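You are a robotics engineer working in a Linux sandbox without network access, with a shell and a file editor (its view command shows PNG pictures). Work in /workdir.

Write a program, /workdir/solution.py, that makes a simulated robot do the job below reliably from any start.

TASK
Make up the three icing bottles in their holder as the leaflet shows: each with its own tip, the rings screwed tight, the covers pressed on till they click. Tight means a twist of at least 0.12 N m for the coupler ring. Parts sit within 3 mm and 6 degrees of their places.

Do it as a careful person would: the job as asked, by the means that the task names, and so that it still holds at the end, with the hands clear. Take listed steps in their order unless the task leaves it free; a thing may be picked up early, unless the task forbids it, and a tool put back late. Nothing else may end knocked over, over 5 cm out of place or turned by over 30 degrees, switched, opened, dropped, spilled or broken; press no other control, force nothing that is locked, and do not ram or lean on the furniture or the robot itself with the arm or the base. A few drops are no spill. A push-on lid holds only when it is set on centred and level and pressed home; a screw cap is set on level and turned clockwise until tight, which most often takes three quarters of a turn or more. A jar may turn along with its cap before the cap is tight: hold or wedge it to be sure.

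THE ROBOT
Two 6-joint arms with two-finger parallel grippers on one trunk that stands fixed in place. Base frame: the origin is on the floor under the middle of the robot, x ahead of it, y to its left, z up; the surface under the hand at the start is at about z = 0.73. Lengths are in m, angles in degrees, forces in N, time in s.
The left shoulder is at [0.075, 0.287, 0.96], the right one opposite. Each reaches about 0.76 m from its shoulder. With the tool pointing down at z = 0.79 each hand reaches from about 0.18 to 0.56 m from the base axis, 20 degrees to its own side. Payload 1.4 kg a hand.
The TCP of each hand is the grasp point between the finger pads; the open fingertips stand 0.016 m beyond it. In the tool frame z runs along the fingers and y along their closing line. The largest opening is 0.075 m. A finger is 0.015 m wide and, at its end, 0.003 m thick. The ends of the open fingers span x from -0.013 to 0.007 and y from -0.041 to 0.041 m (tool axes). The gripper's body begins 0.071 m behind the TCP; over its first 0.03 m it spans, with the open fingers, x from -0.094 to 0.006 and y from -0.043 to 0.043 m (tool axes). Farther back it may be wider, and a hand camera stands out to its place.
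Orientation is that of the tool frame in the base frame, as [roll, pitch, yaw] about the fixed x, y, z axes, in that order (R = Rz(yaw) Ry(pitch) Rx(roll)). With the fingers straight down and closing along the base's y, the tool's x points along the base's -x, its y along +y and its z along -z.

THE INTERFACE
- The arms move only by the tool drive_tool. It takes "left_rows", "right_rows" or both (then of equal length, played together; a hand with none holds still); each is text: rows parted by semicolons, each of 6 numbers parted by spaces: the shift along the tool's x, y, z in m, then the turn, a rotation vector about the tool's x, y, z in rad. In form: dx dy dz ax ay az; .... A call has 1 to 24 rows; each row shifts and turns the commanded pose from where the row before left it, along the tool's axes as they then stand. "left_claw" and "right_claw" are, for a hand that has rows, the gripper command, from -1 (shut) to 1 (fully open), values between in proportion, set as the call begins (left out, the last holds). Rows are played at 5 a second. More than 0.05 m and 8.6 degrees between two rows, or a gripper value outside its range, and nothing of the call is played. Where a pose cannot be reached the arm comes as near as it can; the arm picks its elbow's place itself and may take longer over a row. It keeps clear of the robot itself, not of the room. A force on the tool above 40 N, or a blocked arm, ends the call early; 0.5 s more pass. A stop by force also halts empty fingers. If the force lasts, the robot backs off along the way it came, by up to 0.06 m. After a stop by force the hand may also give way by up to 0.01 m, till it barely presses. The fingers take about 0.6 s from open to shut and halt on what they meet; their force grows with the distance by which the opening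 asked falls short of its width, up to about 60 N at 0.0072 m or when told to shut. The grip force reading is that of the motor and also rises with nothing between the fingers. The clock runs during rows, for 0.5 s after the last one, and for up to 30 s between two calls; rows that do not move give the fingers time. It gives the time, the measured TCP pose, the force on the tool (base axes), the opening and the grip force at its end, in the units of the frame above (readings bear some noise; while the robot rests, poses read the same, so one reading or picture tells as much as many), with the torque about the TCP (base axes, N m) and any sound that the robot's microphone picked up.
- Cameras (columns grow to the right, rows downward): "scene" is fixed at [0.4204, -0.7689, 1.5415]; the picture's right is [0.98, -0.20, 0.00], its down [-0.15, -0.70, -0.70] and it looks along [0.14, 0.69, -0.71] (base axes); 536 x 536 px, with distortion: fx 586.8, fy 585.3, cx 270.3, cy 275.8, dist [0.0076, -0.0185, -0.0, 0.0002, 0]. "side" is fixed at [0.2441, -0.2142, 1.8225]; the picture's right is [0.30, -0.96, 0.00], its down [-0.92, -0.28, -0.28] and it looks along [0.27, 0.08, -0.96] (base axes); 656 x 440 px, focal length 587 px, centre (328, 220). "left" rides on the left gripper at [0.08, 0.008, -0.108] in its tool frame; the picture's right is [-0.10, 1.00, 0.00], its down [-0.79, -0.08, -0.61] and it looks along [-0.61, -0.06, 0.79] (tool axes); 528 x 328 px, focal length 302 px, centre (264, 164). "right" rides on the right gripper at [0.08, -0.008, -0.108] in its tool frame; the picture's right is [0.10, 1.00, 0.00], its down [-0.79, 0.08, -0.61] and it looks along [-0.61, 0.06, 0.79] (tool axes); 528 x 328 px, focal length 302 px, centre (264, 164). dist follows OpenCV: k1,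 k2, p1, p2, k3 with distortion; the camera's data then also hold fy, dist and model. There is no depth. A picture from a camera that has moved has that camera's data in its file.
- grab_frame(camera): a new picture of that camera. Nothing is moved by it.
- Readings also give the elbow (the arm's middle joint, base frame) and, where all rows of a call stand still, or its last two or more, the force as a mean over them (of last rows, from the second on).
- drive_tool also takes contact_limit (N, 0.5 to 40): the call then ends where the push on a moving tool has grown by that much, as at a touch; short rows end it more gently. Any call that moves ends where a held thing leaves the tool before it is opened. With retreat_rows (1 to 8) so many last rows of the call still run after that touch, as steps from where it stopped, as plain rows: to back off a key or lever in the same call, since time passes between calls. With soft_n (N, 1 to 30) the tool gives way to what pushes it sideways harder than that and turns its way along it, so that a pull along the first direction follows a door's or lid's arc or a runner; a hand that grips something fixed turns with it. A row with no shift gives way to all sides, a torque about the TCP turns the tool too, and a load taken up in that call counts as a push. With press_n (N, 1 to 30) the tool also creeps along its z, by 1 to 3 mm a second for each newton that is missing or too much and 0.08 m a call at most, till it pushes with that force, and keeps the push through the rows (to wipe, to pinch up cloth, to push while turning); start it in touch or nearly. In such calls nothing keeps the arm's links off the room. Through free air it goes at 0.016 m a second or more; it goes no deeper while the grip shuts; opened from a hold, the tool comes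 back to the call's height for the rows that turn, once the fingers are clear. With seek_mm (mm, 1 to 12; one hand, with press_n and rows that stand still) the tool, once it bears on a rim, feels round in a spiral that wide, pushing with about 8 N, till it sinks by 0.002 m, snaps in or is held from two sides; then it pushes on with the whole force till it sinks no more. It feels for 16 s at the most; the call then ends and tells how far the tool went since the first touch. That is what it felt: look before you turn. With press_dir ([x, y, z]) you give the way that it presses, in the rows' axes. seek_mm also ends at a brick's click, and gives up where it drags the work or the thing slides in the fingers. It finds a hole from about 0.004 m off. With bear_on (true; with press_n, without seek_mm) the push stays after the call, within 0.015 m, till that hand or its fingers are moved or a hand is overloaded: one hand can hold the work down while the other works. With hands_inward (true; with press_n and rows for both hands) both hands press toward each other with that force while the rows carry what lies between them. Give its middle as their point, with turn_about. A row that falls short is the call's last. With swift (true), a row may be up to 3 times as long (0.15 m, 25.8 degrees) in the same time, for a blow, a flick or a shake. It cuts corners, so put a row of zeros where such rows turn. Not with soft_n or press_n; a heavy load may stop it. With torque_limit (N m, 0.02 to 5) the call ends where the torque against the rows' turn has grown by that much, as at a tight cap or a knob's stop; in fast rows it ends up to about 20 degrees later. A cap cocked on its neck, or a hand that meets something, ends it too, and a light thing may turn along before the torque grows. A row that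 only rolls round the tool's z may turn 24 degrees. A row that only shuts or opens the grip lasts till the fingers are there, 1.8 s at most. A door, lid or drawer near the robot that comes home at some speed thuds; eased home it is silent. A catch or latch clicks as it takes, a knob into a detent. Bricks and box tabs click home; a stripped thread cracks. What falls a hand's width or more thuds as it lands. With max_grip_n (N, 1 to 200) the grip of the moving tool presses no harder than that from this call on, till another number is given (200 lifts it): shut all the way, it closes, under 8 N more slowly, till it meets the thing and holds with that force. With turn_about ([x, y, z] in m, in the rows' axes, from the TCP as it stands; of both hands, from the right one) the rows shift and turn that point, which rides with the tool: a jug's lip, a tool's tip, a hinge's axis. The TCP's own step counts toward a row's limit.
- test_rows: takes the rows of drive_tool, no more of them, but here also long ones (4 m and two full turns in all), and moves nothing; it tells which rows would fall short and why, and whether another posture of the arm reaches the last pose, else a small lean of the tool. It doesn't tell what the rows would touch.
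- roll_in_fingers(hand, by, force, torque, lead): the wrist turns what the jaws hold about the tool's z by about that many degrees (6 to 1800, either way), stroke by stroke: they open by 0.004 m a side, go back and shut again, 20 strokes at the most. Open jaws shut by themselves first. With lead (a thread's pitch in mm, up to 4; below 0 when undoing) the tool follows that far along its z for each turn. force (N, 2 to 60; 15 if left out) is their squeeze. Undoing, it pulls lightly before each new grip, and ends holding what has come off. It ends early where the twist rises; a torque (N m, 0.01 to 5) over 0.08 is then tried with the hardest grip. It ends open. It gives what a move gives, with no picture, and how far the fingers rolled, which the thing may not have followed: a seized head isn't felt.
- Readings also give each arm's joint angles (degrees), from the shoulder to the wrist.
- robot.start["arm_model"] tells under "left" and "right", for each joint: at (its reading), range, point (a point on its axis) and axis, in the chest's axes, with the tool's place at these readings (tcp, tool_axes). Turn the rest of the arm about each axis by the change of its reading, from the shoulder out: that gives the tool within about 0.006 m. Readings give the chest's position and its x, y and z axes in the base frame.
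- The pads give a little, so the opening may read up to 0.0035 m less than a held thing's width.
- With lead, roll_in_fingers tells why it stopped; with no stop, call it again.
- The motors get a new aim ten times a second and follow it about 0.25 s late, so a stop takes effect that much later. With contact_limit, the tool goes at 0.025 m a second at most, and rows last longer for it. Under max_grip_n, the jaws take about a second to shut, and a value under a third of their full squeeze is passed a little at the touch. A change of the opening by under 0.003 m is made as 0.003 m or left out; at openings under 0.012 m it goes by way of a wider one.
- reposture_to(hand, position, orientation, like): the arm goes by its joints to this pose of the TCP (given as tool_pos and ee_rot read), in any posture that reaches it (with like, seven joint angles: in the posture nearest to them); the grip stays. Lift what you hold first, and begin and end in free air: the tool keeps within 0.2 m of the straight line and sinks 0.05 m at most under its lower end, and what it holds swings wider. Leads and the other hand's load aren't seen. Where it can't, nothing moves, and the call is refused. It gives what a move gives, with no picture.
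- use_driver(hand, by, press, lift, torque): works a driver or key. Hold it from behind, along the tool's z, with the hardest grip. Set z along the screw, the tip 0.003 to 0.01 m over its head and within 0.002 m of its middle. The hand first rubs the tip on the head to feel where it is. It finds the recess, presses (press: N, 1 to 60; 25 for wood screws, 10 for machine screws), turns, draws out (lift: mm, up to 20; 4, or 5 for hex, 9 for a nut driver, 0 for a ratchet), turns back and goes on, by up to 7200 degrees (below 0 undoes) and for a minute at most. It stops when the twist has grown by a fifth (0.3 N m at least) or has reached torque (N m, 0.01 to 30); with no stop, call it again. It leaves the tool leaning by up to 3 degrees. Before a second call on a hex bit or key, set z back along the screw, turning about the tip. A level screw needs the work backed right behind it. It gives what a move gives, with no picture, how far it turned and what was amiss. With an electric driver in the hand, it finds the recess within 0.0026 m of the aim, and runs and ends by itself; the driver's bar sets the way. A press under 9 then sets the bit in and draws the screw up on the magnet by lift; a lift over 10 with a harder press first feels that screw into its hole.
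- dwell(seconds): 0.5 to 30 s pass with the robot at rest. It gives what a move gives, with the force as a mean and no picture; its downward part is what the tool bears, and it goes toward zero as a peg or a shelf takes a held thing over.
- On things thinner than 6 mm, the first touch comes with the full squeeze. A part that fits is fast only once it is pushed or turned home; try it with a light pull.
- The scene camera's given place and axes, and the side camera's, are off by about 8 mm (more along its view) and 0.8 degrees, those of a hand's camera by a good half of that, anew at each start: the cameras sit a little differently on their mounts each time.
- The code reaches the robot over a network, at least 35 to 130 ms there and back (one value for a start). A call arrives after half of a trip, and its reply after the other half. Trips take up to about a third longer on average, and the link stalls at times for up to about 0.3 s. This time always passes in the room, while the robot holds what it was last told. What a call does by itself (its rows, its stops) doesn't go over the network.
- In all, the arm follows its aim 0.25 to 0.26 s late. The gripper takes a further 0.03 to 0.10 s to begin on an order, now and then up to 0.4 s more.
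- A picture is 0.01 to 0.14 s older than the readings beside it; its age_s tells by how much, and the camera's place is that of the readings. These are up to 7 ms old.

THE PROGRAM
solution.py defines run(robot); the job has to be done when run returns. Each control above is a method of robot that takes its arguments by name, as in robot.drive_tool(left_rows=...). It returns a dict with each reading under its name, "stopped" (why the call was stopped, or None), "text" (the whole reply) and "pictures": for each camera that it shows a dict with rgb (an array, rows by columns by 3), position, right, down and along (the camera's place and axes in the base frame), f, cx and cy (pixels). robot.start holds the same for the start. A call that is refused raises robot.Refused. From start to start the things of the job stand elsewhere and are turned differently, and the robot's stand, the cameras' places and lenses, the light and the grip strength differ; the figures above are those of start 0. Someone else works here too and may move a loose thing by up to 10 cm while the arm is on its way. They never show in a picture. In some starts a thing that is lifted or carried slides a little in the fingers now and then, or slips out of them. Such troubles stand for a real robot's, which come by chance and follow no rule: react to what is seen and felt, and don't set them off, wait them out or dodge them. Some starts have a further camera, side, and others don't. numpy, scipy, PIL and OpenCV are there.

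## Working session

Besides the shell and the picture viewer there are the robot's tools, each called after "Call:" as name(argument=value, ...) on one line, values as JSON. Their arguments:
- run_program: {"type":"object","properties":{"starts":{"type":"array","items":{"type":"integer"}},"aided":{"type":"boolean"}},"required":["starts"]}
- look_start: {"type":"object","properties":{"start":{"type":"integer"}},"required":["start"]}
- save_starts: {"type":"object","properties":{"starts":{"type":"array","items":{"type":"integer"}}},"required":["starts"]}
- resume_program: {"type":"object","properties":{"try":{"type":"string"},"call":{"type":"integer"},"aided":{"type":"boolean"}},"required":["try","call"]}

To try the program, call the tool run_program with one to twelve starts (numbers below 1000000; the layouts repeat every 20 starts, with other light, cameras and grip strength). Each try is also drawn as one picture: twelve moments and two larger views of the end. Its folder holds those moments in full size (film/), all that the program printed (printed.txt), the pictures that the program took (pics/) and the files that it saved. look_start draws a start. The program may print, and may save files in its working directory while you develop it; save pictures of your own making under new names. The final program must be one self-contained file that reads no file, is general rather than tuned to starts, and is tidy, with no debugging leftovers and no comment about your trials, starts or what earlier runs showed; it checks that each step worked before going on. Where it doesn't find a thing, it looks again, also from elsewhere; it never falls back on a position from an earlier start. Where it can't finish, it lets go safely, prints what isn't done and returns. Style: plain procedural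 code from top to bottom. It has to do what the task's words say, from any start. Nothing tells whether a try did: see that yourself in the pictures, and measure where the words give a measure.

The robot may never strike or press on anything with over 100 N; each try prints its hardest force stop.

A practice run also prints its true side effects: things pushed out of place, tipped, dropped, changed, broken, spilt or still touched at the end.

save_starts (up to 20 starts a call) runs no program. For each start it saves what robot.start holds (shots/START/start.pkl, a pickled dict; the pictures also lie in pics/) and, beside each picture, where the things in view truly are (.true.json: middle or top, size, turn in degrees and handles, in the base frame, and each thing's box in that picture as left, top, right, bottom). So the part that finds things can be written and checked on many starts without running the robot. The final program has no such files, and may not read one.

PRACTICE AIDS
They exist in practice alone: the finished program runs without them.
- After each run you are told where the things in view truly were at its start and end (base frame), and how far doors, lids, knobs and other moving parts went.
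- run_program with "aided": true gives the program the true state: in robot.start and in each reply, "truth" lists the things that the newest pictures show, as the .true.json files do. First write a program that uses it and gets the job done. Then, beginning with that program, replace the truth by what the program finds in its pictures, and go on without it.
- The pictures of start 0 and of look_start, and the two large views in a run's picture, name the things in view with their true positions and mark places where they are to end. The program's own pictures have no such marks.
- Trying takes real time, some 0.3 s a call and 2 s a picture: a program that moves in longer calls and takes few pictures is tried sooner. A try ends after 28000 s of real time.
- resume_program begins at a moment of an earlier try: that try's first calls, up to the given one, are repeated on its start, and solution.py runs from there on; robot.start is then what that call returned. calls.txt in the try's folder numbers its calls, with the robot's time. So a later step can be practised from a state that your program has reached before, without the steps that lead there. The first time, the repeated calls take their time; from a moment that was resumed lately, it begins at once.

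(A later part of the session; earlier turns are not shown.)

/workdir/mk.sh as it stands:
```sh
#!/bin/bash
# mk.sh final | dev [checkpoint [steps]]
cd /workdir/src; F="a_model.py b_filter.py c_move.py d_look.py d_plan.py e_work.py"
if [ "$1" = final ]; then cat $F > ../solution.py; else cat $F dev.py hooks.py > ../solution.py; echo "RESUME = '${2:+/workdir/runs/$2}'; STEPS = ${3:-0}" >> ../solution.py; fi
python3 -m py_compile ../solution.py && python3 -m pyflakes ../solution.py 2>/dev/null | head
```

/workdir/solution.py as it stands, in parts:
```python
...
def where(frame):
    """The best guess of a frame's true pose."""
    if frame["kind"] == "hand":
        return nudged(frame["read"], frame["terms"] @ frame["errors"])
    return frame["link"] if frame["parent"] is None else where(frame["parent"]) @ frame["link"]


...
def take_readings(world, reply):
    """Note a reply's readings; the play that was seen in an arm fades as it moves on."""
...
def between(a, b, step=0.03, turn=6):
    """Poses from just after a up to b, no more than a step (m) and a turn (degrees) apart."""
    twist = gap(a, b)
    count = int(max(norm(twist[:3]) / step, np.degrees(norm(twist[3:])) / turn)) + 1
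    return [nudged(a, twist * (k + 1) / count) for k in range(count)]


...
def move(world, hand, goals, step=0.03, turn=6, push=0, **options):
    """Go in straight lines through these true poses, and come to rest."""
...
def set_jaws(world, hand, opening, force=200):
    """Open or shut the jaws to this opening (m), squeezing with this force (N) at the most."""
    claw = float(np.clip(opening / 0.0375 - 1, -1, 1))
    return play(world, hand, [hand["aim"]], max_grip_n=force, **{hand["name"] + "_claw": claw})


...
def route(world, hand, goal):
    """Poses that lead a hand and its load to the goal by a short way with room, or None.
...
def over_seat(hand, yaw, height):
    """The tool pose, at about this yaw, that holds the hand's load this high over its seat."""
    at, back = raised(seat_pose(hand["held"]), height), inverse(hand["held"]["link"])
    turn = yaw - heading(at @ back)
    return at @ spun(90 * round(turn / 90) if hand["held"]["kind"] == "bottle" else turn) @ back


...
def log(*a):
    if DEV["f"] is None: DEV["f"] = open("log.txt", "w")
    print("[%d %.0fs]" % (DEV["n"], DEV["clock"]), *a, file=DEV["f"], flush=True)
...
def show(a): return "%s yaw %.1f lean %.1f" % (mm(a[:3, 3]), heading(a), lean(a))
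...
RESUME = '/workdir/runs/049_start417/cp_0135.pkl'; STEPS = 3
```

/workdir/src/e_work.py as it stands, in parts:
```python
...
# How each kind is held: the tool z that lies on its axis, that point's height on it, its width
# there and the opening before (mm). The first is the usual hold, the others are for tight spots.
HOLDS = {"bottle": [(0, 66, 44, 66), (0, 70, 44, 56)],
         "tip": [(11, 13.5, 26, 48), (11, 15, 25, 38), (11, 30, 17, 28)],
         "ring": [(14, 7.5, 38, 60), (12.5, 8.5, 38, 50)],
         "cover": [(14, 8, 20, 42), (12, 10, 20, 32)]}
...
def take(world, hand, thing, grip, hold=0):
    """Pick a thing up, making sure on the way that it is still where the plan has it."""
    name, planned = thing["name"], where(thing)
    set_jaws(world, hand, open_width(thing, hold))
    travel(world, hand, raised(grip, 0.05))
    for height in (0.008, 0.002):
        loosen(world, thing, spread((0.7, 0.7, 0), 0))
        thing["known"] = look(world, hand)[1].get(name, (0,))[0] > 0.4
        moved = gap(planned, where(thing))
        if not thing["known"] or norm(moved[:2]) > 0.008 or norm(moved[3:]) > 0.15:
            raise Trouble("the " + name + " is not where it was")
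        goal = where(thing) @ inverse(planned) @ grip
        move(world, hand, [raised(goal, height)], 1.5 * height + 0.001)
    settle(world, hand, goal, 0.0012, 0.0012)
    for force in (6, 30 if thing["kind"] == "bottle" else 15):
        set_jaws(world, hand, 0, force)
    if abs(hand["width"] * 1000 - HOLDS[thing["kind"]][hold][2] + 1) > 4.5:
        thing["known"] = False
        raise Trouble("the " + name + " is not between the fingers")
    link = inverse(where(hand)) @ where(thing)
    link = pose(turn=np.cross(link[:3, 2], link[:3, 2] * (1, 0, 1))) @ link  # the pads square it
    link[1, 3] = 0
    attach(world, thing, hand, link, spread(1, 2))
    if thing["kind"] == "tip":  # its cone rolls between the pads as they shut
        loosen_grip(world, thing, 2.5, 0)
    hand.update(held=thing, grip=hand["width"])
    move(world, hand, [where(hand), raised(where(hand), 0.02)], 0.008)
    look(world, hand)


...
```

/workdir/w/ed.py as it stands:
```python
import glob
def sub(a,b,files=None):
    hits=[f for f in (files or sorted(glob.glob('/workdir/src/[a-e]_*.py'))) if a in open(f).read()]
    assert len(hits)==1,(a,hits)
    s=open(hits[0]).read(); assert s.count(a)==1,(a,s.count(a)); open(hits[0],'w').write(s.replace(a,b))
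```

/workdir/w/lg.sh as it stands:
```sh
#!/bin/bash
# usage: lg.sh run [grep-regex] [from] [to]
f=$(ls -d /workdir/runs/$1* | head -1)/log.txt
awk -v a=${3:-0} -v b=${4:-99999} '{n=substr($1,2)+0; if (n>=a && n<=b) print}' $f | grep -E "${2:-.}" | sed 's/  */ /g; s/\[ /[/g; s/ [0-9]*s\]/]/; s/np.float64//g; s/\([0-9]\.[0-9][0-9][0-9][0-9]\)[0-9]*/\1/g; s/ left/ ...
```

```bash
cd /workdir && python3 - <<'EOF'
exec(open('/workdir/w/ed.py').read())
sub('''HOLDS = {"bottle": [(0, 66, 44, 66), (0, 70, 44, 56)],''','''HOLDS = {"bottle": [(0, 66, 44, 66), (0, 70, 44, 56), (0, 70, 49, 68)],''')
sub('''    if abs(hand["width"] * 1000 - HOLDS[thing["kind"]][hold][2] + 1) > 4.5:
''','''    width = HOLDS[thing["kind"]][hold][2]
    if abs(hand["width"] * 1000 - width + 1) > max(4.5, 0.14 * width):
''')
sub('''# there and the opening before (mm). The first is the usual hold, the others are for tight spots.
''','''# there and the opening before (mm). The first is the usual hold, the others are for a thing that
# has fallen over or is in a tight spot.
''')
EOF
./mk.sh dev 049_start417/cp_0135.pkl 3
```

```text
(no output)
```

Call:
resume_program(try="049_start417", call=135, aided=true)

```text
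start 417: the program ran to its end; ended at 468 s after 122 calls; force stops 0; side effects: none; picture: runs/052_start417/film.png
truly, at the start (base frame, m): marble bottle holder middle [0.532, 0.035, 0.761], turned -90.0 degrees; pink icing bottle middle [0.582, 0.335, 0.793], turned -84.0 degrees; gold piping tip middle [0.597, -0.15, 0.759], turned -90.0 degrees; green icing bottle middle [0.542, 0.235, 0.793], turned -99.0 degrees; silver piping tip middle [0.447, -0.15, 0.759], turned -90.0 degrees; yellow icing bottle middle [0.472, 0.335, 0.793], turned -76.0 degrees; black piping tip middle [0.522, -0.15, 0.759], turned -90.0 degrees; coupler ring middle [0.447, -0.22, 0.746], turned 180.0 degrees; tip cover middle [0.447, -0.285, 0.748], turned 180.0 degrees; coupler ring middle [0.522, -0.22, 0.746], turned 180.0 degrees; tip cover middle [0.522, -0.285, 0.748], turned 180.0 degrees; coupler ring middle [0.597, -0.22, 0.746], turned 180.0 degrees; tip cover middle [0.597, -0.285, 0.748], turned 180.0 degrees; bottle board middle [0.522, 0.035, 0.734], turned -90.0 degrees
truly, at the end (base frame, m): marble bottle holder middle [0.532, 0.035, 0.761], turned -90.0 degrees; pink icing bottle middle [0.531, 0.118, 0.802], turned -90.0 degrees; gold piping tip middle [0.597, -0.15, 0.759], turned -90.0 degrees; green icing bottle middle [0.531, 0.036, 0.802], turned -90.0 degrees; silver piping tip middle [0.447, -0.15, 0.759], turned -90.0 degrees; yellow icing bottle middle [0.532, -0.048, 0.802], turned -91.0 degrees; black piping tip middle [0.522, -0.15, 0.759], turned -90.0 degrees; coupler ring middle [0.447, -0.22, 0.746], turned 180.0 degrees; tip cover middle [0.447, -0.285, 0.748], turned 180.0 degrees; coupler ring middle [0.522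, -0.22, 0.746], turned 180.0 degrees; tip cover middle [0.522, -0.285, 0.748], turned 180.0 degrees; coupler ring middle [0.597, -0.22, 0.746], turned 180.0 degrees; tip cover middle [0.597, -0.285, 0.748], turned 180.0 degrees; bottle board middle [0.522, 0.035, 0.734], turned -90.0 degrees
```

```bash
cd /workdir && W=200 w/lg.sh 052_start417 "plan_|TROUBLE|search|tell_rest|set_jaws|REPLY|PART|check_seated|END" | head -36
```

```text
[135] PART pink bottle cp 135
[139] look search R [-1.7 -2.5 -3.9] [-0.4 -0.1 0.1] ho:93 bo:82 gb:77 pb:71 1.6s
[139] tell_rest (0) True [602.7 275.2 765.4] yaw -63.6 lean 90.0 pb est [627.8 226.7 765.2] lean 90.0 true-est [0.2 1.3 -0.2] yaw -153.0 tilt 90
[139] search (4) pb est [627.8 226.7 765.2] lean 90.0 true-est [0.2 1.3 -0.2] yaw -153.0 tilt 90
[141] plan_carry (0) pink bottle None
[141] plan_rescue (0) pink bottle at [602.7 275.2 765.4] yaw -63.6 lean 90.0: L hold 2 [633.5 213.2 764.7] yaw -63.6 lean 140.0
[149] set_jaws (1) L at [633.2 213.9 762.3] yaw -63.2 lean 140.1 lag [-0.1 -1.2 -1.2] [-0.4 0.2 -0.2] F [-0.2, -0.2, 0.3] w 52.9 g 6.7
[150] set_jaws (1) L at [633.1 214. 762.1] yaw -63.3 lean 140.1 lag [0. -1.3 -1. ] [-0.4 0.1 -0.1] F [-0.7, 1.1, -0.1] w 51.7 g 27.7
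[154] plan_set_down (0) [320. 150. 755.3] yaw -90.0 lean 140.0 load [319.9 216.3 757.4] yaw -89.8 lean 89.7
[172] look search R [-0.4 0.1 -0.2] [0.2 -0.1 0. ] ho:62 bo:75 r1:86 r2:86 r3:83 c1:88 c2:89 c3:86 yb:68 bt:86 gb:73 st:69 gt:81 5.0s
[172] tell_rest (0) True [319.3 219.3 757.4] yaw -90.3 lean 90.0 pb est [319.5 165.6 757.2] lean 90.0 true-est [0.5 0.4 -0.2] yaw 180.0 tilt 90
[172] search (3) pb est [319.5 165.6 757.2] lean 90.0 true-est [0.5 0.4 -0.2] yaw 180.0 tilt 90
[173] plan_carry (0) pink bottle None
[173] plan_rescue (0) pink bottle at [319.3 219.3 757.4] yaw -90.3 lean 90.0: R hold 2 [318.9 148.7 756.6] yaw 89.7 lean 130.0
[181] set_jaws (1) R at [320.5 151. 758.2] yaw 90.3 lean 129.5 lag [-0.4 -0.6 -1.1] [-0.1 0.3 -0.1] F [0.6, 0.6, 0.0] w 52.9 g 7.7
[182] set_jaws (1) R at [320.4 150.9 758.2] yaw 90.3 lean 129.4 lag [-0.3 -0.5 -1.1] [-0.2 0.3 -0. ] F [-0.9, -0.5, 1.0] w 51.7 g 27.6
[186] plan_set_down (0) [320. -150. 800.3] yaw 90.0 lean 140.0 load [319.5 -151.3 730.3] yaw -46.0 lean 0.6
[212] look search L [-0.2 0.9 -0.6] [0.1 -0.2 0.3] ho:72 bo:90 r1:78 r2:80 r3:83 c1:95 c2:94 c3:93 yb:70 bt:78 st:81 pb:80 0.8s
[212] tell_rest (0) True [320.1 -153.3 730. ] yaw 43.5 lean 0.0 pb est [320.5 -151.6 785.5] lean 0.0 true-est [-0.5 0.6 -0.5] yaw -136.0 tilt 0
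[212] search (4) pb est [320.5 -151.6 785.5] lean 0.0 true-est [-0.5 0.6 -0.5] yaw -136.0 tilt 0
[214] plan_carry (0) pink bottle ('left', '[319.5 -152.6 795.7] yaw -46.5 lean 160.0', (0.0307))
[222] set_jaws (1) L at [318.3 -152.2 794.5] yaw -45.7 lean 160.4 lag [0.1 -0.7 -0.3] [-0.2 -0.1 0.1] F [0.4, 0.5, 0.5] w 43.4 g 9.7
[223] set_jaws (1) L at [317.8 -152.3 794.2] yaw -45.7 lean 160.5 lag [0.6 -0.6 -0. ] [-0.4 -0.1 0. ] F [-2.1, 4.4, 0.8] w 42.7 g 29.4
[254] look check_seated L [0.7 0.8 -0. ] [0.1 0.1 0.1] ho:79 bo:81 yb:73 gb:66 pb:70 0.9s
[255] look check_seated R [-0.6 -0.6 -0.4] [0. 0.1 0.2] ho:64 bo:82 yb:71 gb:74 pb:66 0.8s
[255] check_seated (2) pink bottle [-0.2 0.3 -0.3] [-0.2 -0.3 -0.1]
[257] END
```

```bash
cd /workdir && cat > src/inject2.py <<'EOF'

# ---- fault injection (development only): parts are let fall on their way to the seat
FAULT = {"rng": None, "done": set()}
DROP_P = {"bottle": 0.15, "tip": 0.25, "ring": 0.35, "cover": 0.45}
def mark(world): return abs(world["robot"].start["pictures"]["scene"]["position"][0])
def rng(world):
    if FAULT["rng"] is None: FAULT["rng"] = np.random.default_rng(int(mark(world) * 1e4))
    return FAULT["rng"]
def chance(world, key, p):
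    if key in FAULT["done"] or RESUME: return False
    FAULT["done"].add(key); hit = rng(world).random() < p
    if hit: log("FAULT", *key)
    return hit
_put = put
def put(world, hand, yaw):
    thing = hand["held"]
    if chance(world, ("drop", thing["name"]), DROP_P[thing["kind"]]):
        way = route(world, hand, over_seat(hand, yaw, thing["seat"]["mouth"] + 0.014))
        poses = [where(hand)]
        for goal in way: poses += between(poses[-1], goal, 0.015, 4)
        share = rng(world).uniform(0.1, 1)
        move(world, hand, poses[1:max(2, int(share * len(poses)))], 0.015, 4)
        log("FAULT at %.2f" % share, show(where(thing)))
        hand["held"] = None
        set_jaws(world, hand, hand["width"] + 0.006)
        take_readings(world, world["robot"].dwell(seconds=1))
        hand["held"] = thing
        set_jaws(world, hand, 0, 10)
        log("FAULT not noticed")
    _put(world, hand, yaw)
def screw_down(world, ring): pass
def press_home(world, cover): pass
EOF
./mk.sh dev && cat src/inject2.py >> solution.py && python3 -m py_compile solution.py; rm -rf runs/049_start4{14,15,16,19,21}/st; df -h /workdir | tail -1
```

```text
/dev/vda        252G  4.4G   77G   6% /
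```

Call:
run_program(starts=[424,425,426,427,428,429,430,431,432,433,434,435], aided=true)

```text
start 424: the program ran to its end; ended at 861 s after 252 calls; force stops 0; side effects: none; picture: runs/053_start424/film.png
truly, at the start (base frame, m): marble bottle holder middle [0.532, 0.035, 0.761], turned -90.0 degrees; pink icing bottle middle [0.582, 0.335, 0.793], turned -84.0 degrees; gold piping tip middle [0.597, -0.15, 0.759], turned -90.0 degrees; green icing bottle middle [0.542, 0.235, 0.793], turned -99.0 degrees; silver piping tip middle [0.447, -0.15, 0.759], turned -90.0 degrees; yellow icing bottle middle [0.472, 0.335, 0.793], turned -76.0 degrees; black piping tip middle [0.522, -0.15, 0.759], turned -90.0 degrees; coupler ring middle [0.447, -0.22, 0.746], turned 180.0 degrees; tip cover middle [0.447, -0.285, 0.748], turned 180.0 degrees; coupler ring middle [0.522, -0.22, 0.746], turned 180.0 degrees; tip cover middle [0.522, -0.285, 0.748], turned 180.0 degrees; coupler ring middle [0.597, -0.22, 0.746], turned 180.0 degrees; tip cover middle [0.597, -0.285, 0.748], turned 180.0 degrees; bottle board middle [0.522, 0.035, 0.734], turned -90.0 degrees
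truly, at the end (base frame, m): marble bottle holder middle [0.532, 0.035, 0.761], turned -90.0 degrees; pink icing bottle middle [0.531, 0.117, 0.802], turned -90.0 degrees; gold piping tip middle [0.597, -0.15, 0.759], turned -90.0 degrees; green icing bottle middle [0.533, 0.035, 0.802], turned -90.0 degrees; silver piping tip middle [0.447, -0.15, 0.759], turned -90.0 degrees; yellow icing bottle middle [0.533, -0.048, 0.802], turned -90.0 degrees; black piping tip middle [0.532, -0.048, 0.868], turned -82.0 degrees; coupler ring middle [0.447, -0.22, 0.746], turned 180.0 degrees; tip cover middle [0.447, -0.285, 0.748], turned 180.0 degrees; coupler ring middle [0.522, -0.22, 0.746], turned 180.0 degrees; tip cover middle [0.522, -0.285, 0.748], turned 180.0 degrees; coupler ring middle [0.597, -0.22, 0.746], turned 180.0 degrees; tip cover middle [0.597, -0.285, 0.748], turned 180.0 degrees
Stopped: not found: black tip
Not done: black tip onto the yellow bottle, silver tip onto the green bottle, gold tip onto the pink bottle, ring 1 onto the yellow bottle, ring 3 onto the green bottle, ring 2 onto the pink bottle, cover 3 onto the yellow bottle, cover 2 onto the green bottle, cover 1 onto the pink bottle

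start 425: the program ran to its end; ended at 1401 s after 794 calls; force stops 0; side effects: none; picture: runs/053_start425/film.png
truly, at the start (base frame, m): marble bottle holder middle [0.532, 0.035, 0.761], turned -90.0 degrees; pink icing bottle middle [0.582, 0.335, 0.793], turned -84.0 degrees; gold piping tip middle [0.597, -0.15, 0.759], turned -90.0 degrees; green icing bottle middle [0.542, 0.235, 0.793], turned -99.0 degrees; silver piping tip middle [0.447, -0.15, 0.759], turned -90.0 degrees; yellow icing bottle middle [0.472, 0.335, 0.793], turned -76.0 degrees; black piping tip middle [0.522, -0.15, 0.759], turned -90.0 degrees; coupler ring middle [0.447, -0.22, 0.746], turned 180.0 degrees; tip cover middle [0.447, -0.285, 0.748], turned 180.0 degrees; coupler ring middle [0.522, -0.22, 0.746], turned 180.0 degrees; tip cover middle [0.522, -0.285, 0.748], turned 180.0 degrees; coupler ring middle [0.597, -0.22, 0.746], turned 180.0 degrees; tip cover middle [0.597, -0.285, 0.748], turned 180.0 degrees; bottle board middle [0.522, 0.035, 0.734], turned -90.0 degrees
truly, at the end (base frame, m): marble bottle holder middle [0.532, 0.035, 0.761], turned -90.0 degrees; pink icing bottle middle [0.533, 0.116, 0.802], turned -90.0 degrees; gold piping tip middle [0.534, 0.116, 0.868], turned -82.0 degrees; green icing bottle middle [0.532, 0.035, 0.802], turned -90.0 degrees; silver piping tip middle [0.532, 0.035, 0.868], turned -82.0 degrees; yellow icing bottle middle [0.533, -0.048, 0.802], turned -90.0 degrees; black piping tip middle [0.533, -0.048, 0.868], turned -80.0 degrees; coupler ring middle [0.533, 0.116, 0.853], turned 29.0 degrees; tip cover middle [0.534, 0.116, 0.886], turned -140.0 degrees; coupler ring middle [0.532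, 0.035, 0.853], turned -164.0 degrees; tip cover middle [0.533, 0.035, 0.886], turned -135.0 degrees; coupler ring middle [0.533, -0.048, 0.853], turned -32.0 degrees; tip cover middle [0.533, -0.048, 0.886], turned -161.0 degrees; bottle board middle [0.522, 0.035, 0.734], turned -90.0 degrees

start 426: the program ran to its end; ended at 1020 s after 646 calls; force stops 0; side effects: none; picture: runs/053_start426/film.png
truly, at the start (base frame, m): marble bottle holder middle [0.532, 0.035, 0.761], turned -90.0 degrees; pink icing bottle middle [0.582, 0.335, 0.793], turned -84.0 degrees; gold piping tip middle [0.597, -0.15, 0.759], turned -90.0 degrees; green icing bottle middle [0.542, 0.235, 0.793], turned -99.0 degrees; silver piping tip middle [0.447, -0.15, 0.759], turned -90.0 degrees; yellow icing bottle middle [0.472, 0.335, 0.793], turned -76.0 degrees; black piping tip middle [0.522, -0.15, 0.759], turned -90.0 degrees; coupler ring middle [0.447, -0.22, 0.746], turned 180.0 degrees; tip cover middle [0.447, -0.285, 0.748], turned 180.0 degrees; coupler ring middle [0.522, -0.22, 0.746], turned 180.0 degrees; tip cover middle [0.522, -0.285, 0.748], turned 180.0 degrees; coupler ring middle [0.597, -0.22, 0.746], turned 180.0 degrees; tip cover middle [0.597, -0.285, 0.748], turned 180.0 degrees; bottle board middle [0.522, 0.035, 0.734], turned -90.0 degrees
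truly, at the end (base frame, m): marble bottle holder middle [0.532, 0.035, 0.761], turned -90.0 degrees; pink icing bottle middle [0.531, 0.116, 0.802], turned -90.0 degrees; gold piping tip middle [0.531, 0.117, 0.868], turned -62.0 degrees; green icing bottle middle [0.532, 0.035, 0.802], turned -90.0 degrees; silver piping tip middle [0.532, 0.036, 0.868], turned -62.0 degrees; yellow icing bottle middle [0.531, -0.047, 0.802], turned -90.0 degrees; black piping tip middle [0.531, -0.046, 0.868], turned -81.0 degrees; coupler ring middle [0.531, 0.116, 0.853], turned 178.0 degrees; tip cover middle [0.531, 0.116, 0.886], turned -160.0 degrees; coupler ring middle [0.532, 0.035, 0.853], turned -169.0 degrees; tip cover middle [0.531, 0.036, 0.886], turned -150.0 degrees; coupler ring middle [0.531, -0.047, 0.853], turned -170.0 degrees; tip cover middle [0.531, -0.046, 0.886], turned -160.0 degrees; bottle board middle [0.522, 0.035, 0.734], turned -90.0 degrees

start 427: the program ran to its end; ended at 1486 s after 847 calls; force stops 0; side effects: none; picture: runs/053_start427/film.png
truly, at the start (base frame, m): marble bottle holder middle [0.532, 0.035, 0.761], turned -90.0 degrees; pink icing bottle middle [0.582, 0.335, 0.793], turned -84.0 degrees; gold piping tip middle [0.597, -0.15, 0.759], turned -90.0 degrees; green icing bottle middle [0.542, 0.235, 0.793], turned -99.0 degrees; silver piping tip middle [0.447, -0.15, 0.759], turned -90.0 degrees; yellow icing bottle middle [0.472, 0.335, 0.793], turned -76.0 degrees; black piping tip middle [0.522, -0.15, 0.759], turned -90.0 degrees; coupler ring middle [0.447, -0.22, 0.746], turned 180.0 degrees; tip cover middle [0.447, -0.285, 0.748], turned 180.0 degrees; coupler ring middle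 [0.522, -0.22, 0.746], turned 180.0 degrees; tip cover middle [0.522, -0.285, 0.748], turned 180.0 degrees; coupler ring middle [0.597, -0.22, 0.746], turned 180.0 degrees; tip cover middle [0.597, -0.285, 0.748], turned 180.0 degrees; bottle board middle [0.522, 0.035, 0.734], turned -90.0 degrees
truly, at the end (base frame, m): marble bottle holder middle [0.532, 0.035, 0.761], turned -90.0 degrees; pink icing bottle middle [0.531, 0.118, 0.802], turned -91.0 degrees; gold piping tip middle [0.531, 0.118, 0.868], turned -104.0 degrees; green icing bottle middle [0.532, 0.034, 0.802], turned -90.0 degrees; silver piping tip middle [0.532, 0.035, 0.868], turned 62.0 degrees; yellow icing bottle middle [0.532, -0.048, 0.802], turned -90.0 degrees; black piping tip middle [0.532, -0.048, 0.868], turned -150.0 degrees; coupler ring middle [0.531, 0.118, 0.853], turned -164.0 degrees; tip cover middle [0.531, 0.118, 0.886], turned -140.0 degrees; coupler ring middle [0.532, 0.034, 0.853], turned -160.0 degrees; tip cover middle [0.532, 0.035, 0.886], turned -149.0 degrees; coupler ring middle [0.532, -0.048, 0.853], turned -168.0 degrees; tip cover middle [0.531, -0.048, 0.886], turned -161.0 degrees; bottle board middle [0.522, 0.035, 0.734], turned -90.0 degrees

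start 428: the program ran to its end; ended at 1130 s after 681 calls; force stops 0; side effects: none; picture: runs/053_start428/film.png
truly, at the start (base frame, m): marble bottle holder middle [0.532, 0.035, 0.761], turned -90.0 degrees; pink icing bottle middle [0.582, 0.335, 0.793], turned -84.0 degrees; gold piping tip middle [0.597, -0.15, 0.759], turned -90.0 degrees; green icing bottle middle [0.542, 0.235, 0.793], turned -99.0 degrees; silver piping tip middle [0.447, -0.15, 0.759], turned -90.0 degrees; yellow icing bottle middle [0.472, 0.335, 0.793], turned -76.0 degrees; black piping tip middle [0.522, -0.15, 0.759], turned -90.0 degrees; coupler ring middle [0.447, -0.22, 0.746], turned 180.0 degrees; tip cover middle [0.447, -0.285, 0.748], turned 180.0 degrees; coupler ring middle [0.522, -0.22, 0.746], turned 180.0 degrees; tip cover middle [0.522, -0.285, 0.748], turned 180.0 degrees; coupler ring middle [0.597, -0.22, 0.746], turned 180.0 degrees; tip cover middle [0.597, -0.285, 0.748], turned 180.0 degrees; bottle board middle [0.522, 0.035, 0.734], turned -90.0 degrees
truly, at the end (base frame, m): marble bottle holder middle [0.532, 0.035, 0.761], turned -90.0 degrees; pink icing bottle middle [0.531, 0.118, 0.802], turned -90.0 degrees; gold piping tip middle [0.531, 0.118, 0.868], turned -99.0 degrees; green icing bottle middle [0.531, 0.034, 0.802], turned -90.0 degrees; silver piping tip middle [0.531, 0.034, 0.868], turned -68.0 degrees; yellow icing bottle middle [0.532, -0.046, 0.802], turned -90.0 degrees; black piping tip middle [0.533, -0.046, 0.868], turned -81.0 degrees; coupler ring middle [0.531, 0.118, 0.853], turned -147.0 degrees; tip cover middle [0.447, -0.285, 0.748], turned 180.0 degrees; coupler ring middle [0.531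, 0.034, 0.853], turned -169.0 degrees; tip cover middle [0.53, -0.011, 0.794], turned -154.0 degrees; coupler ring middle [0.532, -0.046, 0.853], turned -168.0 degrees; tip cover middle [0.533, -0.046, 0.886], turned 168.0 degrees; bottle board middle [0.522, 0.035, 0.734], turned -90.0 degrees
Stopped: no hand can get at the cover 1
Not done: cover 1 onto the green bottle, cover 2 onto the pink bottle

start 429: the program ran to its end; ended at 818 s after 411 calls; force stops 0; side effects: none; picture: runs/053_start429/film.png
truly, at the start (base frame, m): marble bottle holder middle [0.532, 0.035, 0.761], turned -90.0 degrees; pink icing bottle middle [0.582, 0.335, 0.793], turned -84.0 degrees; gold piping tip middle [0.597, -0.15, 0.759], turned -90.0 degrees; green icing bottle middle [0.542, 0.235, 0.793], turned -99.0 degrees; silver piping tip middle [0.447, -0.15, 0.759], turned -90.0 degrees; yellow icing bottle middle [0.472, 0.335, 0.793], turned -76.0 degrees; black piping tip middle [0.522, -0.15, 0.759], turned -90.0 degrees; coupler ring middle [0.447, -0.22, 0.746], turned 180.0 degrees; tip cover middle [0.447, -0.285, 0.748], turned 180.0 degrees; coupler ring middle [0.522, -0.22, 0.746], turned 180.0 degrees; tip cover middle [0.522, -0.285, 0.748], turned 180.0 degrees; coupler ring middle [0.597, -0.22, 0.746], turned 180.0 degrees; tip cover middle [0.597, -0.285, 0.748], turned 180.0 degrees; bottle board middle [0.522, 0.035, 0.734], turned -90.0 degrees
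truly, at the end (base frame, m): marble bottle holder middle [0.532, 0.035, 0.761], turned -90.0 degrees; pink icing bottle middle [0.531, 0.117, 0.802], turned -90.0 degrees; gold piping tip middle [0.655, 0.09, 0.744], turned 89.0 degrees; green icing bottle middle [0.532, 0.034, 0.802], turned -90.0 degrees; silver piping tip middle [0.532, 0.034, 0.868], turned -91.0 degrees; yellow icing bottle middle [0.531, -0.048, 0.802], turned -90.0 degrees; black piping tip middle [0.531, -0.048, 0.868], turned -104.0 degrees; coupler ring middle [0.447, -0.22, 0.746], turned 180.0 degrees; tip cover middle [0.447, -0.285, 0.748], turned 180.0 degrees; coupler ring middle [0.522, -0.22, 0.746], turned 180.0 degrees; tip cover middle [0.522, -0.285, 0.748], turned 180.0 degrees; coupler ring middle [0.597, -0.22, 0.746], turned 180.0 degrees; tip cover middle [0.597, -0.285, 0.748], turned 180.0 degrees; bottle board middle [0.522, 0.035, 0.734], turned -90.0 degrees
Stopped: no hand can get at the gold tip
Not done: gold tip onto the pink bottle, ring 2 onto the yellow bottle, ring 3 onto the green bottle, ring 1 onto the pink bottle, cover 2 onto the yellow bottle, cover 1 onto the green bottle, cover 3 onto the pink bottle

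start 430: the program ran to its end; ended at 424 s after 259 calls; force stops 0; side effects: none; picture: runs/053_start430/film.png
truly, at the start (base frame, m): marble bottle holder middle [0.532, 0.035, 0.761], turned -90.0 degrees; pink icing bottle middle [0.582, 0.335, 0.793], turned -84.0 degrees; gold piping tip middle [0.597, -0.15, 0.759], turned -90.0 degrees; green icing bottle middle [0.542, 0.235, 0.793], turned -99.0 degrees; silver piping tip middle [0.447, -0.15, 0.759], turned -90.0 degrees; yellow icing bottle middle [0.472, 0.335, 0.793], turned -76.0 degrees; black piping tip middle [0.522, -0.15, 0.759], turned -90.0 degrees; coupler ring middle [0.447, -0.22, 0.746], turned 180.0 degrees; tip cover middle [0.447, -0.285, 0.748], turned 180.0 degrees; coupler ring middle [0.522, -0.22, 0.746], turned 180.0 degrees; tip cover middle [0.522, -0.285, 0.748], turned 180.0 degrees; coupler ring middle [0.597, -0.22, 0.746], turned 180.0 degrees; tip cover middle [0.597, -0.285, 0.748], turned 180.0 degrees; bottle board middle [0.522, 0.035, 0.734], turned -90.0 degrees
truly, at the end (base frame, m): marble bottle holder middle [0.532, 0.035, 0.761], turned -90.0 degrees; pink icing bottle middle [0.531, 0.116, 0.802], turned -90.0 degrees; gold piping tip middle [0.653, -0.079, 0.739], turned 19.0 degrees; green icing bottle middle [0.531, 0.034, 0.802], turned -90.0 degrees; silver piping tip middle [0.531, 0.034, 0.868], turned -81.0 degrees; yellow icing bottle middle [0.531, -0.048, 0.802], turned -90.0 degrees; black piping tip middle [0.531, -0.048, 0.868], turned -81.0 degrees; coupler ring middle [0.447, -0.22, 0.746], turned 180.0 degrees; tip cover middle [0.447, -0.285, 0.748], turned 180.0 degrees; coupler ring middle [0.522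, -0.22, 0.746], turned 180.0 degrees; tip cover middle [0.522, -0.285, 0.748], turned 180.0 degrees; coupler ring middle [0.597, -0.22, 0.746], turned 180.0 degrees; tip cover middle [0.597, -0.285, 0.748], turned 180.0 degrees; bottle board middle [0.522, 0.035, 0.734], turned -90.0 degrees
Stopped: no hand can get at the gold tip
Not done: gold tip onto the pink bottle, ring 2 onto the yellow bottle, ring 3 onto the green bottle, ring 1 onto the pink bottle, cover 3 onto the yellow bottle, cover 2 onto the green bottle, cover 1 onto the pink bottle

start 431: the program ran to its end; ended at 864 s after 569 calls; force stops 0; side effects: icing pink is still touched; coupler pink is still touched; picture: runs/053_start431/film.png
truly, at the start (base frame, m): marble bottle holder middle [0.532, 0.035, 0.761], turned -90.0 degrees; pink icing bottle middle [0.582, 0.335, 0.793], turned -84.0 degrees; gold piping tip middle [0.597, -0.15, 0.759], turned -90.0 degrees; green icing bottle middle [0.542, 0.235, 0.793], turned -99.0 degrees; silver piping tip middle [0.447, -0.15, 0.759], turned -90.0 degrees; yellow icing bottle middle [0.472, 0.335, 0.793], turned -76.0 degrees; black piping tip middle [0.522, -0.15, 0.759], turned -90.0 degrees; coupler ring middle [0.447, -0.22, 0.746], turned 180.0 degrees; tip cover middle [0.447, -0.285, 0.748], turned 180.0 degrees; coupler ring middle [0.522, -0.22, 0.746], turned 180.0 degrees; tip cover middle [0.522, -0.285, 0.748], turned 180.0 degrees; coupler ring middle [0.597, -0.22, 0.746], turned 180.0 degrees; tip cover middle [0.597, -0.285, 0.748], turned 180.0 degrees; bottle board middle [0.522, 0.035, 0.734], turned -90.0 degrees
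truly, at the end (base frame, m): marble bottle holder middle [0.532, 0.035, 0.761], turned -90.0 degrees; pink icing bottle middle [0.403, 0.093, 0.796], turned -159.0 degrees; gold piping tip middle [0.375, 0.083, 0.854], turned -166.0 degrees; green icing bottle middle [0.531, 0.036, 0.802], turned -90.0 degrees; silver piping tip middle [0.531, 0.035, 0.868], turned -140.0 degrees; yellow icing bottle middle [0.532, -0.047, 0.802], turned -91.0 degrees; black piping tip middle [0.533, -0.047, 0.868], turned -82.0 degrees; coupler ring middle [0.382, 0.085, 0.841], turned 121.0 degrees; tip cover middle [0.447, -0.285, 0.748], turned 180.0 degrees; coupler ring middle [0.531, 0.036, 0.853], turned -169.0 degrees; tip cover middle [0.522, -0.285, 0.748], turned 180.0 degrees; coupler ring middle [0.532, -0.047, 0.853], turned -170.0 degrees; tip cover middle [0.597, -0.285, 0.748], turned 180.0 degrees; bottle board middle [0.522, 0.035, 0.734], turned -90.0 degrees
Stopped: no free way for the left hand
Not done: ring 1 onto the pink bottle, cover 3 onto the yellow bottle, cover 2 onto the green bottle, cover 1 onto the pink bottle
The hands are not clear: no free way for the left hand

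start 432: the program ran to its end; ended at 1146 s after 729 calls; force stops 0; side effects: none; picture: runs/053_start432/film.png
truly, at the start (base frame, m): marble bottle holder middle [0.532, 0.035, 0.761], turned -90.0 degrees; pink icing bottle middle [0.582, 0.335, 0.793], turned -84.0 degrees; gold piping tip middle [0.597, -0.15, 0.759], turned -90.0 degrees; green icing bottle middle [0.542, 0.235, 0.793], turned -99.0 degrees; silver piping tip middle [0.447, -0.15, 0.759], turned -90.0 degrees; yellow icing bottle middle [0.472, 0.335, 0.793], turned -76.0 degrees; black piping tip middle [0.522, -0.15, 0.759], turned -90.0 degrees; coupler ring middle [0.447, -0.22, 0.746], turned 180.0 degrees; tip cover middle [0.447, -0.285, 0.748], turned 180.0 degrees; coupler ring middle [0.522, -0.22, 0.746], turned 180.0 degrees; tip cover middle [0.522, -0.285, 0.748], turned 180.0 degrees; coupler ring middle [0.597, -0.22, 0.746], turned 180.0 degrees; tip cover middle [0.597, -0.285, 0.748], turned 180.0 degrees; bottle board middle [0.522, 0.035, 0.734], turned -90.0 degrees
truly, at the end (base frame, m): marble bottle holder middle [0.532, 0.035, 0.761], turned -90.0 degrees; pink icing bottle middle [0.532, 0.118, 0.802], turned -90.0 degrees; gold piping tip middle [0.533, 0.118, 0.868], turned -80.0 degrees; green icing bottle middle [0.531, 0.034, 0.802], turned -90.0 degrees; silver piping tip middle [0.532, 0.035, 0.868], turned -90.0 degrees; yellow icing bottle middle [0.531, -0.047, 0.802], turned -90.0 degrees; black piping tip middle [0.531, -0.047, 0.868], turned -81.0 degrees; coupler ring middle [0.532, 0.118, 0.853], turned -150.0 degrees; tip cover middle [0.533, 0.119, 0.886], turned 180.0 degrees; coupler ring middle [0.531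, 0.034, 0.853], turned -167.0 degrees; tip cover middle [0.532, 0.035, 0.886], turned -142.0 degrees; coupler ring middle [0.531, -0.047, 0.853], turned -169.0 degrees; tip cover middle [0.53, -0.047, 0.886], turned -165.0 degrees; bottle board middle [0.522, 0.035, 0.734], turned -90.0 degrees

start 433: the program ran to its end; ended at 927 s after 361 calls; force stops 0; side effects: none; picture: runs/053_start433/film.png
truly, at the start (base frame, m): marble bottle holder middle [0.532, 0.035, 0.761], turned -90.0 degrees; pink icing bottle middle [0.582, 0.335, 0.793], turned -84.0 degrees; gold piping tip middle [0.597, -0.15, 0.759], turned -90.0 degrees; green icing bottle middle [0.542, 0.235, 0.793], turned -99.0 degrees; silver piping tip middle [0.447, -0.15, 0.759], turned -90.0 degrees; yellow icing bottle middle [0.472, 0.335, 0.793], turned -76.0 degrees; black piping tip middle [0.522, -0.15, 0.759], turned -90.0 degrees; coupler ring middle [0.447, -0.22, 0.746], turned 180.0 degrees; tip cover middle [0.447, -0.285, 0.748], turned 180.0 degrees; coupler ring middle [0.522, -0.22, 0.746], turned 180.0 degrees; tip cover middle [0.522, -0.285, 0.748], turned 180.0 degrees; coupler ring middle [0.597, -0.22, 0.746], turned 180.0 degrees; tip cover middle [0.597, -0.285, 0.748], turned 180.0 degrees; bottle board middle [0.522, 0.035, 0.734], turned -90.0 degrees
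truly, at the end (base frame, m): marble bottle holder middle [0.532, 0.035, 0.761], turned -90.0 degrees; pink icing bottle middle [0.532, 0.116, 0.802], turned -90.0 degrees; gold piping tip middle [0.532, 0.116, 0.868], turned -71.0 degrees; green icing bottle middle [0.531, 0.034, 0.802], turned -90.0 degrees; silver piping tip middle [0.531, 0.034, 0.868], turned -85.0 degrees; yellow icing bottle middle [0.531, -0.048, 0.802], turned -90.0 degrees; black piping tip middle [0.532, -0.048, 0.868], turned -91.0 degrees; coupler ring middle [0.447, -0.22, 0.746], turned 180.0 degrees; tip cover middle [0.447, -0.285, 0.748], turned 180.0 degrees; coupler ring middle [0.522, -0.22, 0.746], turned 180.0 degrees; tip cover middle [0.522, -0.285, 0.748], turned 180.0 degrees; coupler ring middle [0.597, -0.22, 0.746], turned 180.0 degrees; tip cover middle [0.597, -0.285, 0.748], turned 180.0 degrees; bottle board middle [0.522, 0.035, 0.734], turned -90.0 degrees
Stopped: not found: gold tip
Not done: gold tip onto the pink bottle, ring 3 onto the yellow bottle, ring 2 onto the green bottle, ring 1 onto the pink bottle, cover 2 onto the yellow bottle, cover 1 onto the green bottle, cover 3 onto the pink bottle

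start 434: the program ran to its end; ended at 1258 s after 759 calls; force stops 0; side effects: none; picture: runs/053_start434/film.png
truly, at the start (base frame, m): marble bottle holder middle [0.532, 0.035, 0.761], turned -90.0 degrees; pink icing bottle middle [0.582, 0.335, 0.793], turned -84.0 degrees; gold piping tip middle [0.597, -0.15, 0.759], turned -90.0 degrees; green icing bottle middle [0.542, 0.235, 0.793], turned -99.0 degrees; silver piping tip middle [0.447, -0.15, 0.759], turned -90.0 degrees; yellow icing bottle middle [0.472, 0.335, 0.793], turned -76.0 degrees; black piping tip middle [0.522, -0.15, 0.759], turned -90.0 degrees; coupler ring middle [0.447, -0.22, 0.746], turned 180.0 degrees; tip cover middle [0.447, -0.285, 0.748], turned 180.0 degrees; coupler ring middle [0.522, -0.22, 0.746], turned 180.0 degrees; tip cover middle [0.522, -0.285, 0.748], turned 180.0 degrees; coupler ring middle [0.597, -0.22, 0.746], turned 180.0 degrees; tip cover middle [0.597, -0.285, 0.748], turned 180.0 degrees; bottle board middle [0.522, 0.035, 0.734], turned -90.0 degrees
truly, at the end (base frame, m): marble bottle holder middle [0.532, 0.035, 0.761], turned -90.0 degrees; pink icing bottle middle [0.531, 0.116, 0.802], turned -91.0 degrees; gold piping tip middle [0.532, 0.117, 0.868], turned -98.0 degrees; green icing bottle middle [0.531, 0.035, 0.802], turned -90.0 degrees; silver piping tip middle [0.531, 0.035, 0.868], turned -85.0 degrees; yellow icing bottle middle [0.531, -0.047, 0.802], turned -90.0 degrees; black piping tip middle [0.531, -0.047, 0.868], turned -84.0 degrees; coupler ring middle [0.531, 0.116, 0.853], turned -144.0 degrees; tip cover middle [0.532, 0.117, 0.886], turned -148.0 degrees; coupler ring middle [0.531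, 0.035, 0.853], turned -170.0 degrees; tip cover middle [0.531, 0.035, 0.886], turned -161.0 degrees; coupler ring middle [0.531, -0.047, 0.853], turned -170.0 degrees; tip cover middle [0.531, -0.047, 0.886], turned 107.0 degrees; bottle board middle [0.522, 0.035, 0.734], turned -90.0 degrees

start 435: the program ran to its end; ended at 506 s after 309 calls; force stops 0; side effects: none; picture: runs/053_start435/film.png
truly, at the start (base frame, m): marble bottle holder middle [0.532, 0.035, 0.761], turned -90.0 degrees; pink icing bottle middle [0.582, 0.335, 0.793], turned -84.0 degrees; gold piping tip middle [0.597, -0.15, 0.759], turned -90.0 degrees; green icing bottle middle [0.542, 0.235, 0.793], turned -99.0 degrees; silver piping tip middle [0.447, -0.15, 0.759], turned -90.0 degrees; yellow icing bottle middle [0.472, 0.335, 0.793], turned -76.0 degrees; black piping tip middle [0.522, -0.15, 0.759], turned -90.0 degrees; coupler ring middle [0.447, -0.22, 0.746], turned 180.0 degrees; tip cover middle [0.447, -0.285, 0.748], turned 180.0 degrees; coupler ring middle [0.522, -0.22, 0.746], turned 180.0 degrees; tip cover middle [0.522, -0.285, 0.748], turned 180.0 degrees; coupler ring middle [0.597, -0.22, 0.746], turned 180.0 degrees; tip cover middle [0.597, -0.285, 0.748], turned 180.0 degrees; bottle board middle [0.522, 0.035, 0.734], turned -90.0 degrees
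truly, at the end (base frame, m): marble bottle holder middle [0.532, 0.035, 0.761], turned -90.0 degrees; pink icing bottle middle [0.532, 0.116, 0.802], turned -90.0 degrees; gold piping tip middle [0.695, 0.084, 0.739], turned 99.0 degrees; green icing bottle middle [0.532, 0.035, 0.802], turned -90.0 degrees; silver piping tip middle [0.531, 0.034, 0.868], turned -66.0 degrees; yellow icing bottle middle [0.531, -0.047, 0.802], turned -91.0 degrees; black piping tip middle [0.532, -0.047, 0.868], turned -82.0 degrees; coupler ring middle [0.447, -0.22, 0.746], turned 180.0 degrees; tip cover middle [0.447, -0.285, 0.748], turned 180.0 degrees; coupler ring middle [0.522, -0.22, 0.746], turned 180.0 degrees; tip cover middle [0.522, -0.285, 0.748], turned 180.0 degrees; coupler ring middle [0.597, -0.22, 0.746], turned 180.0 degrees; tip cover middle [0.597, -0.285, 0.748], turned 180.0 degrees
Stopped: no hand can get at the gold tip
Not done: gold tip onto the pink bottle, ring 3 onto the yellow bottle, ring 2 onto the green bottle, ring 1 onto the pink bottle, cover 2 onto the yellow bottle, cover 1 onto the green bottle, cover 3 onto the pink bottle
```

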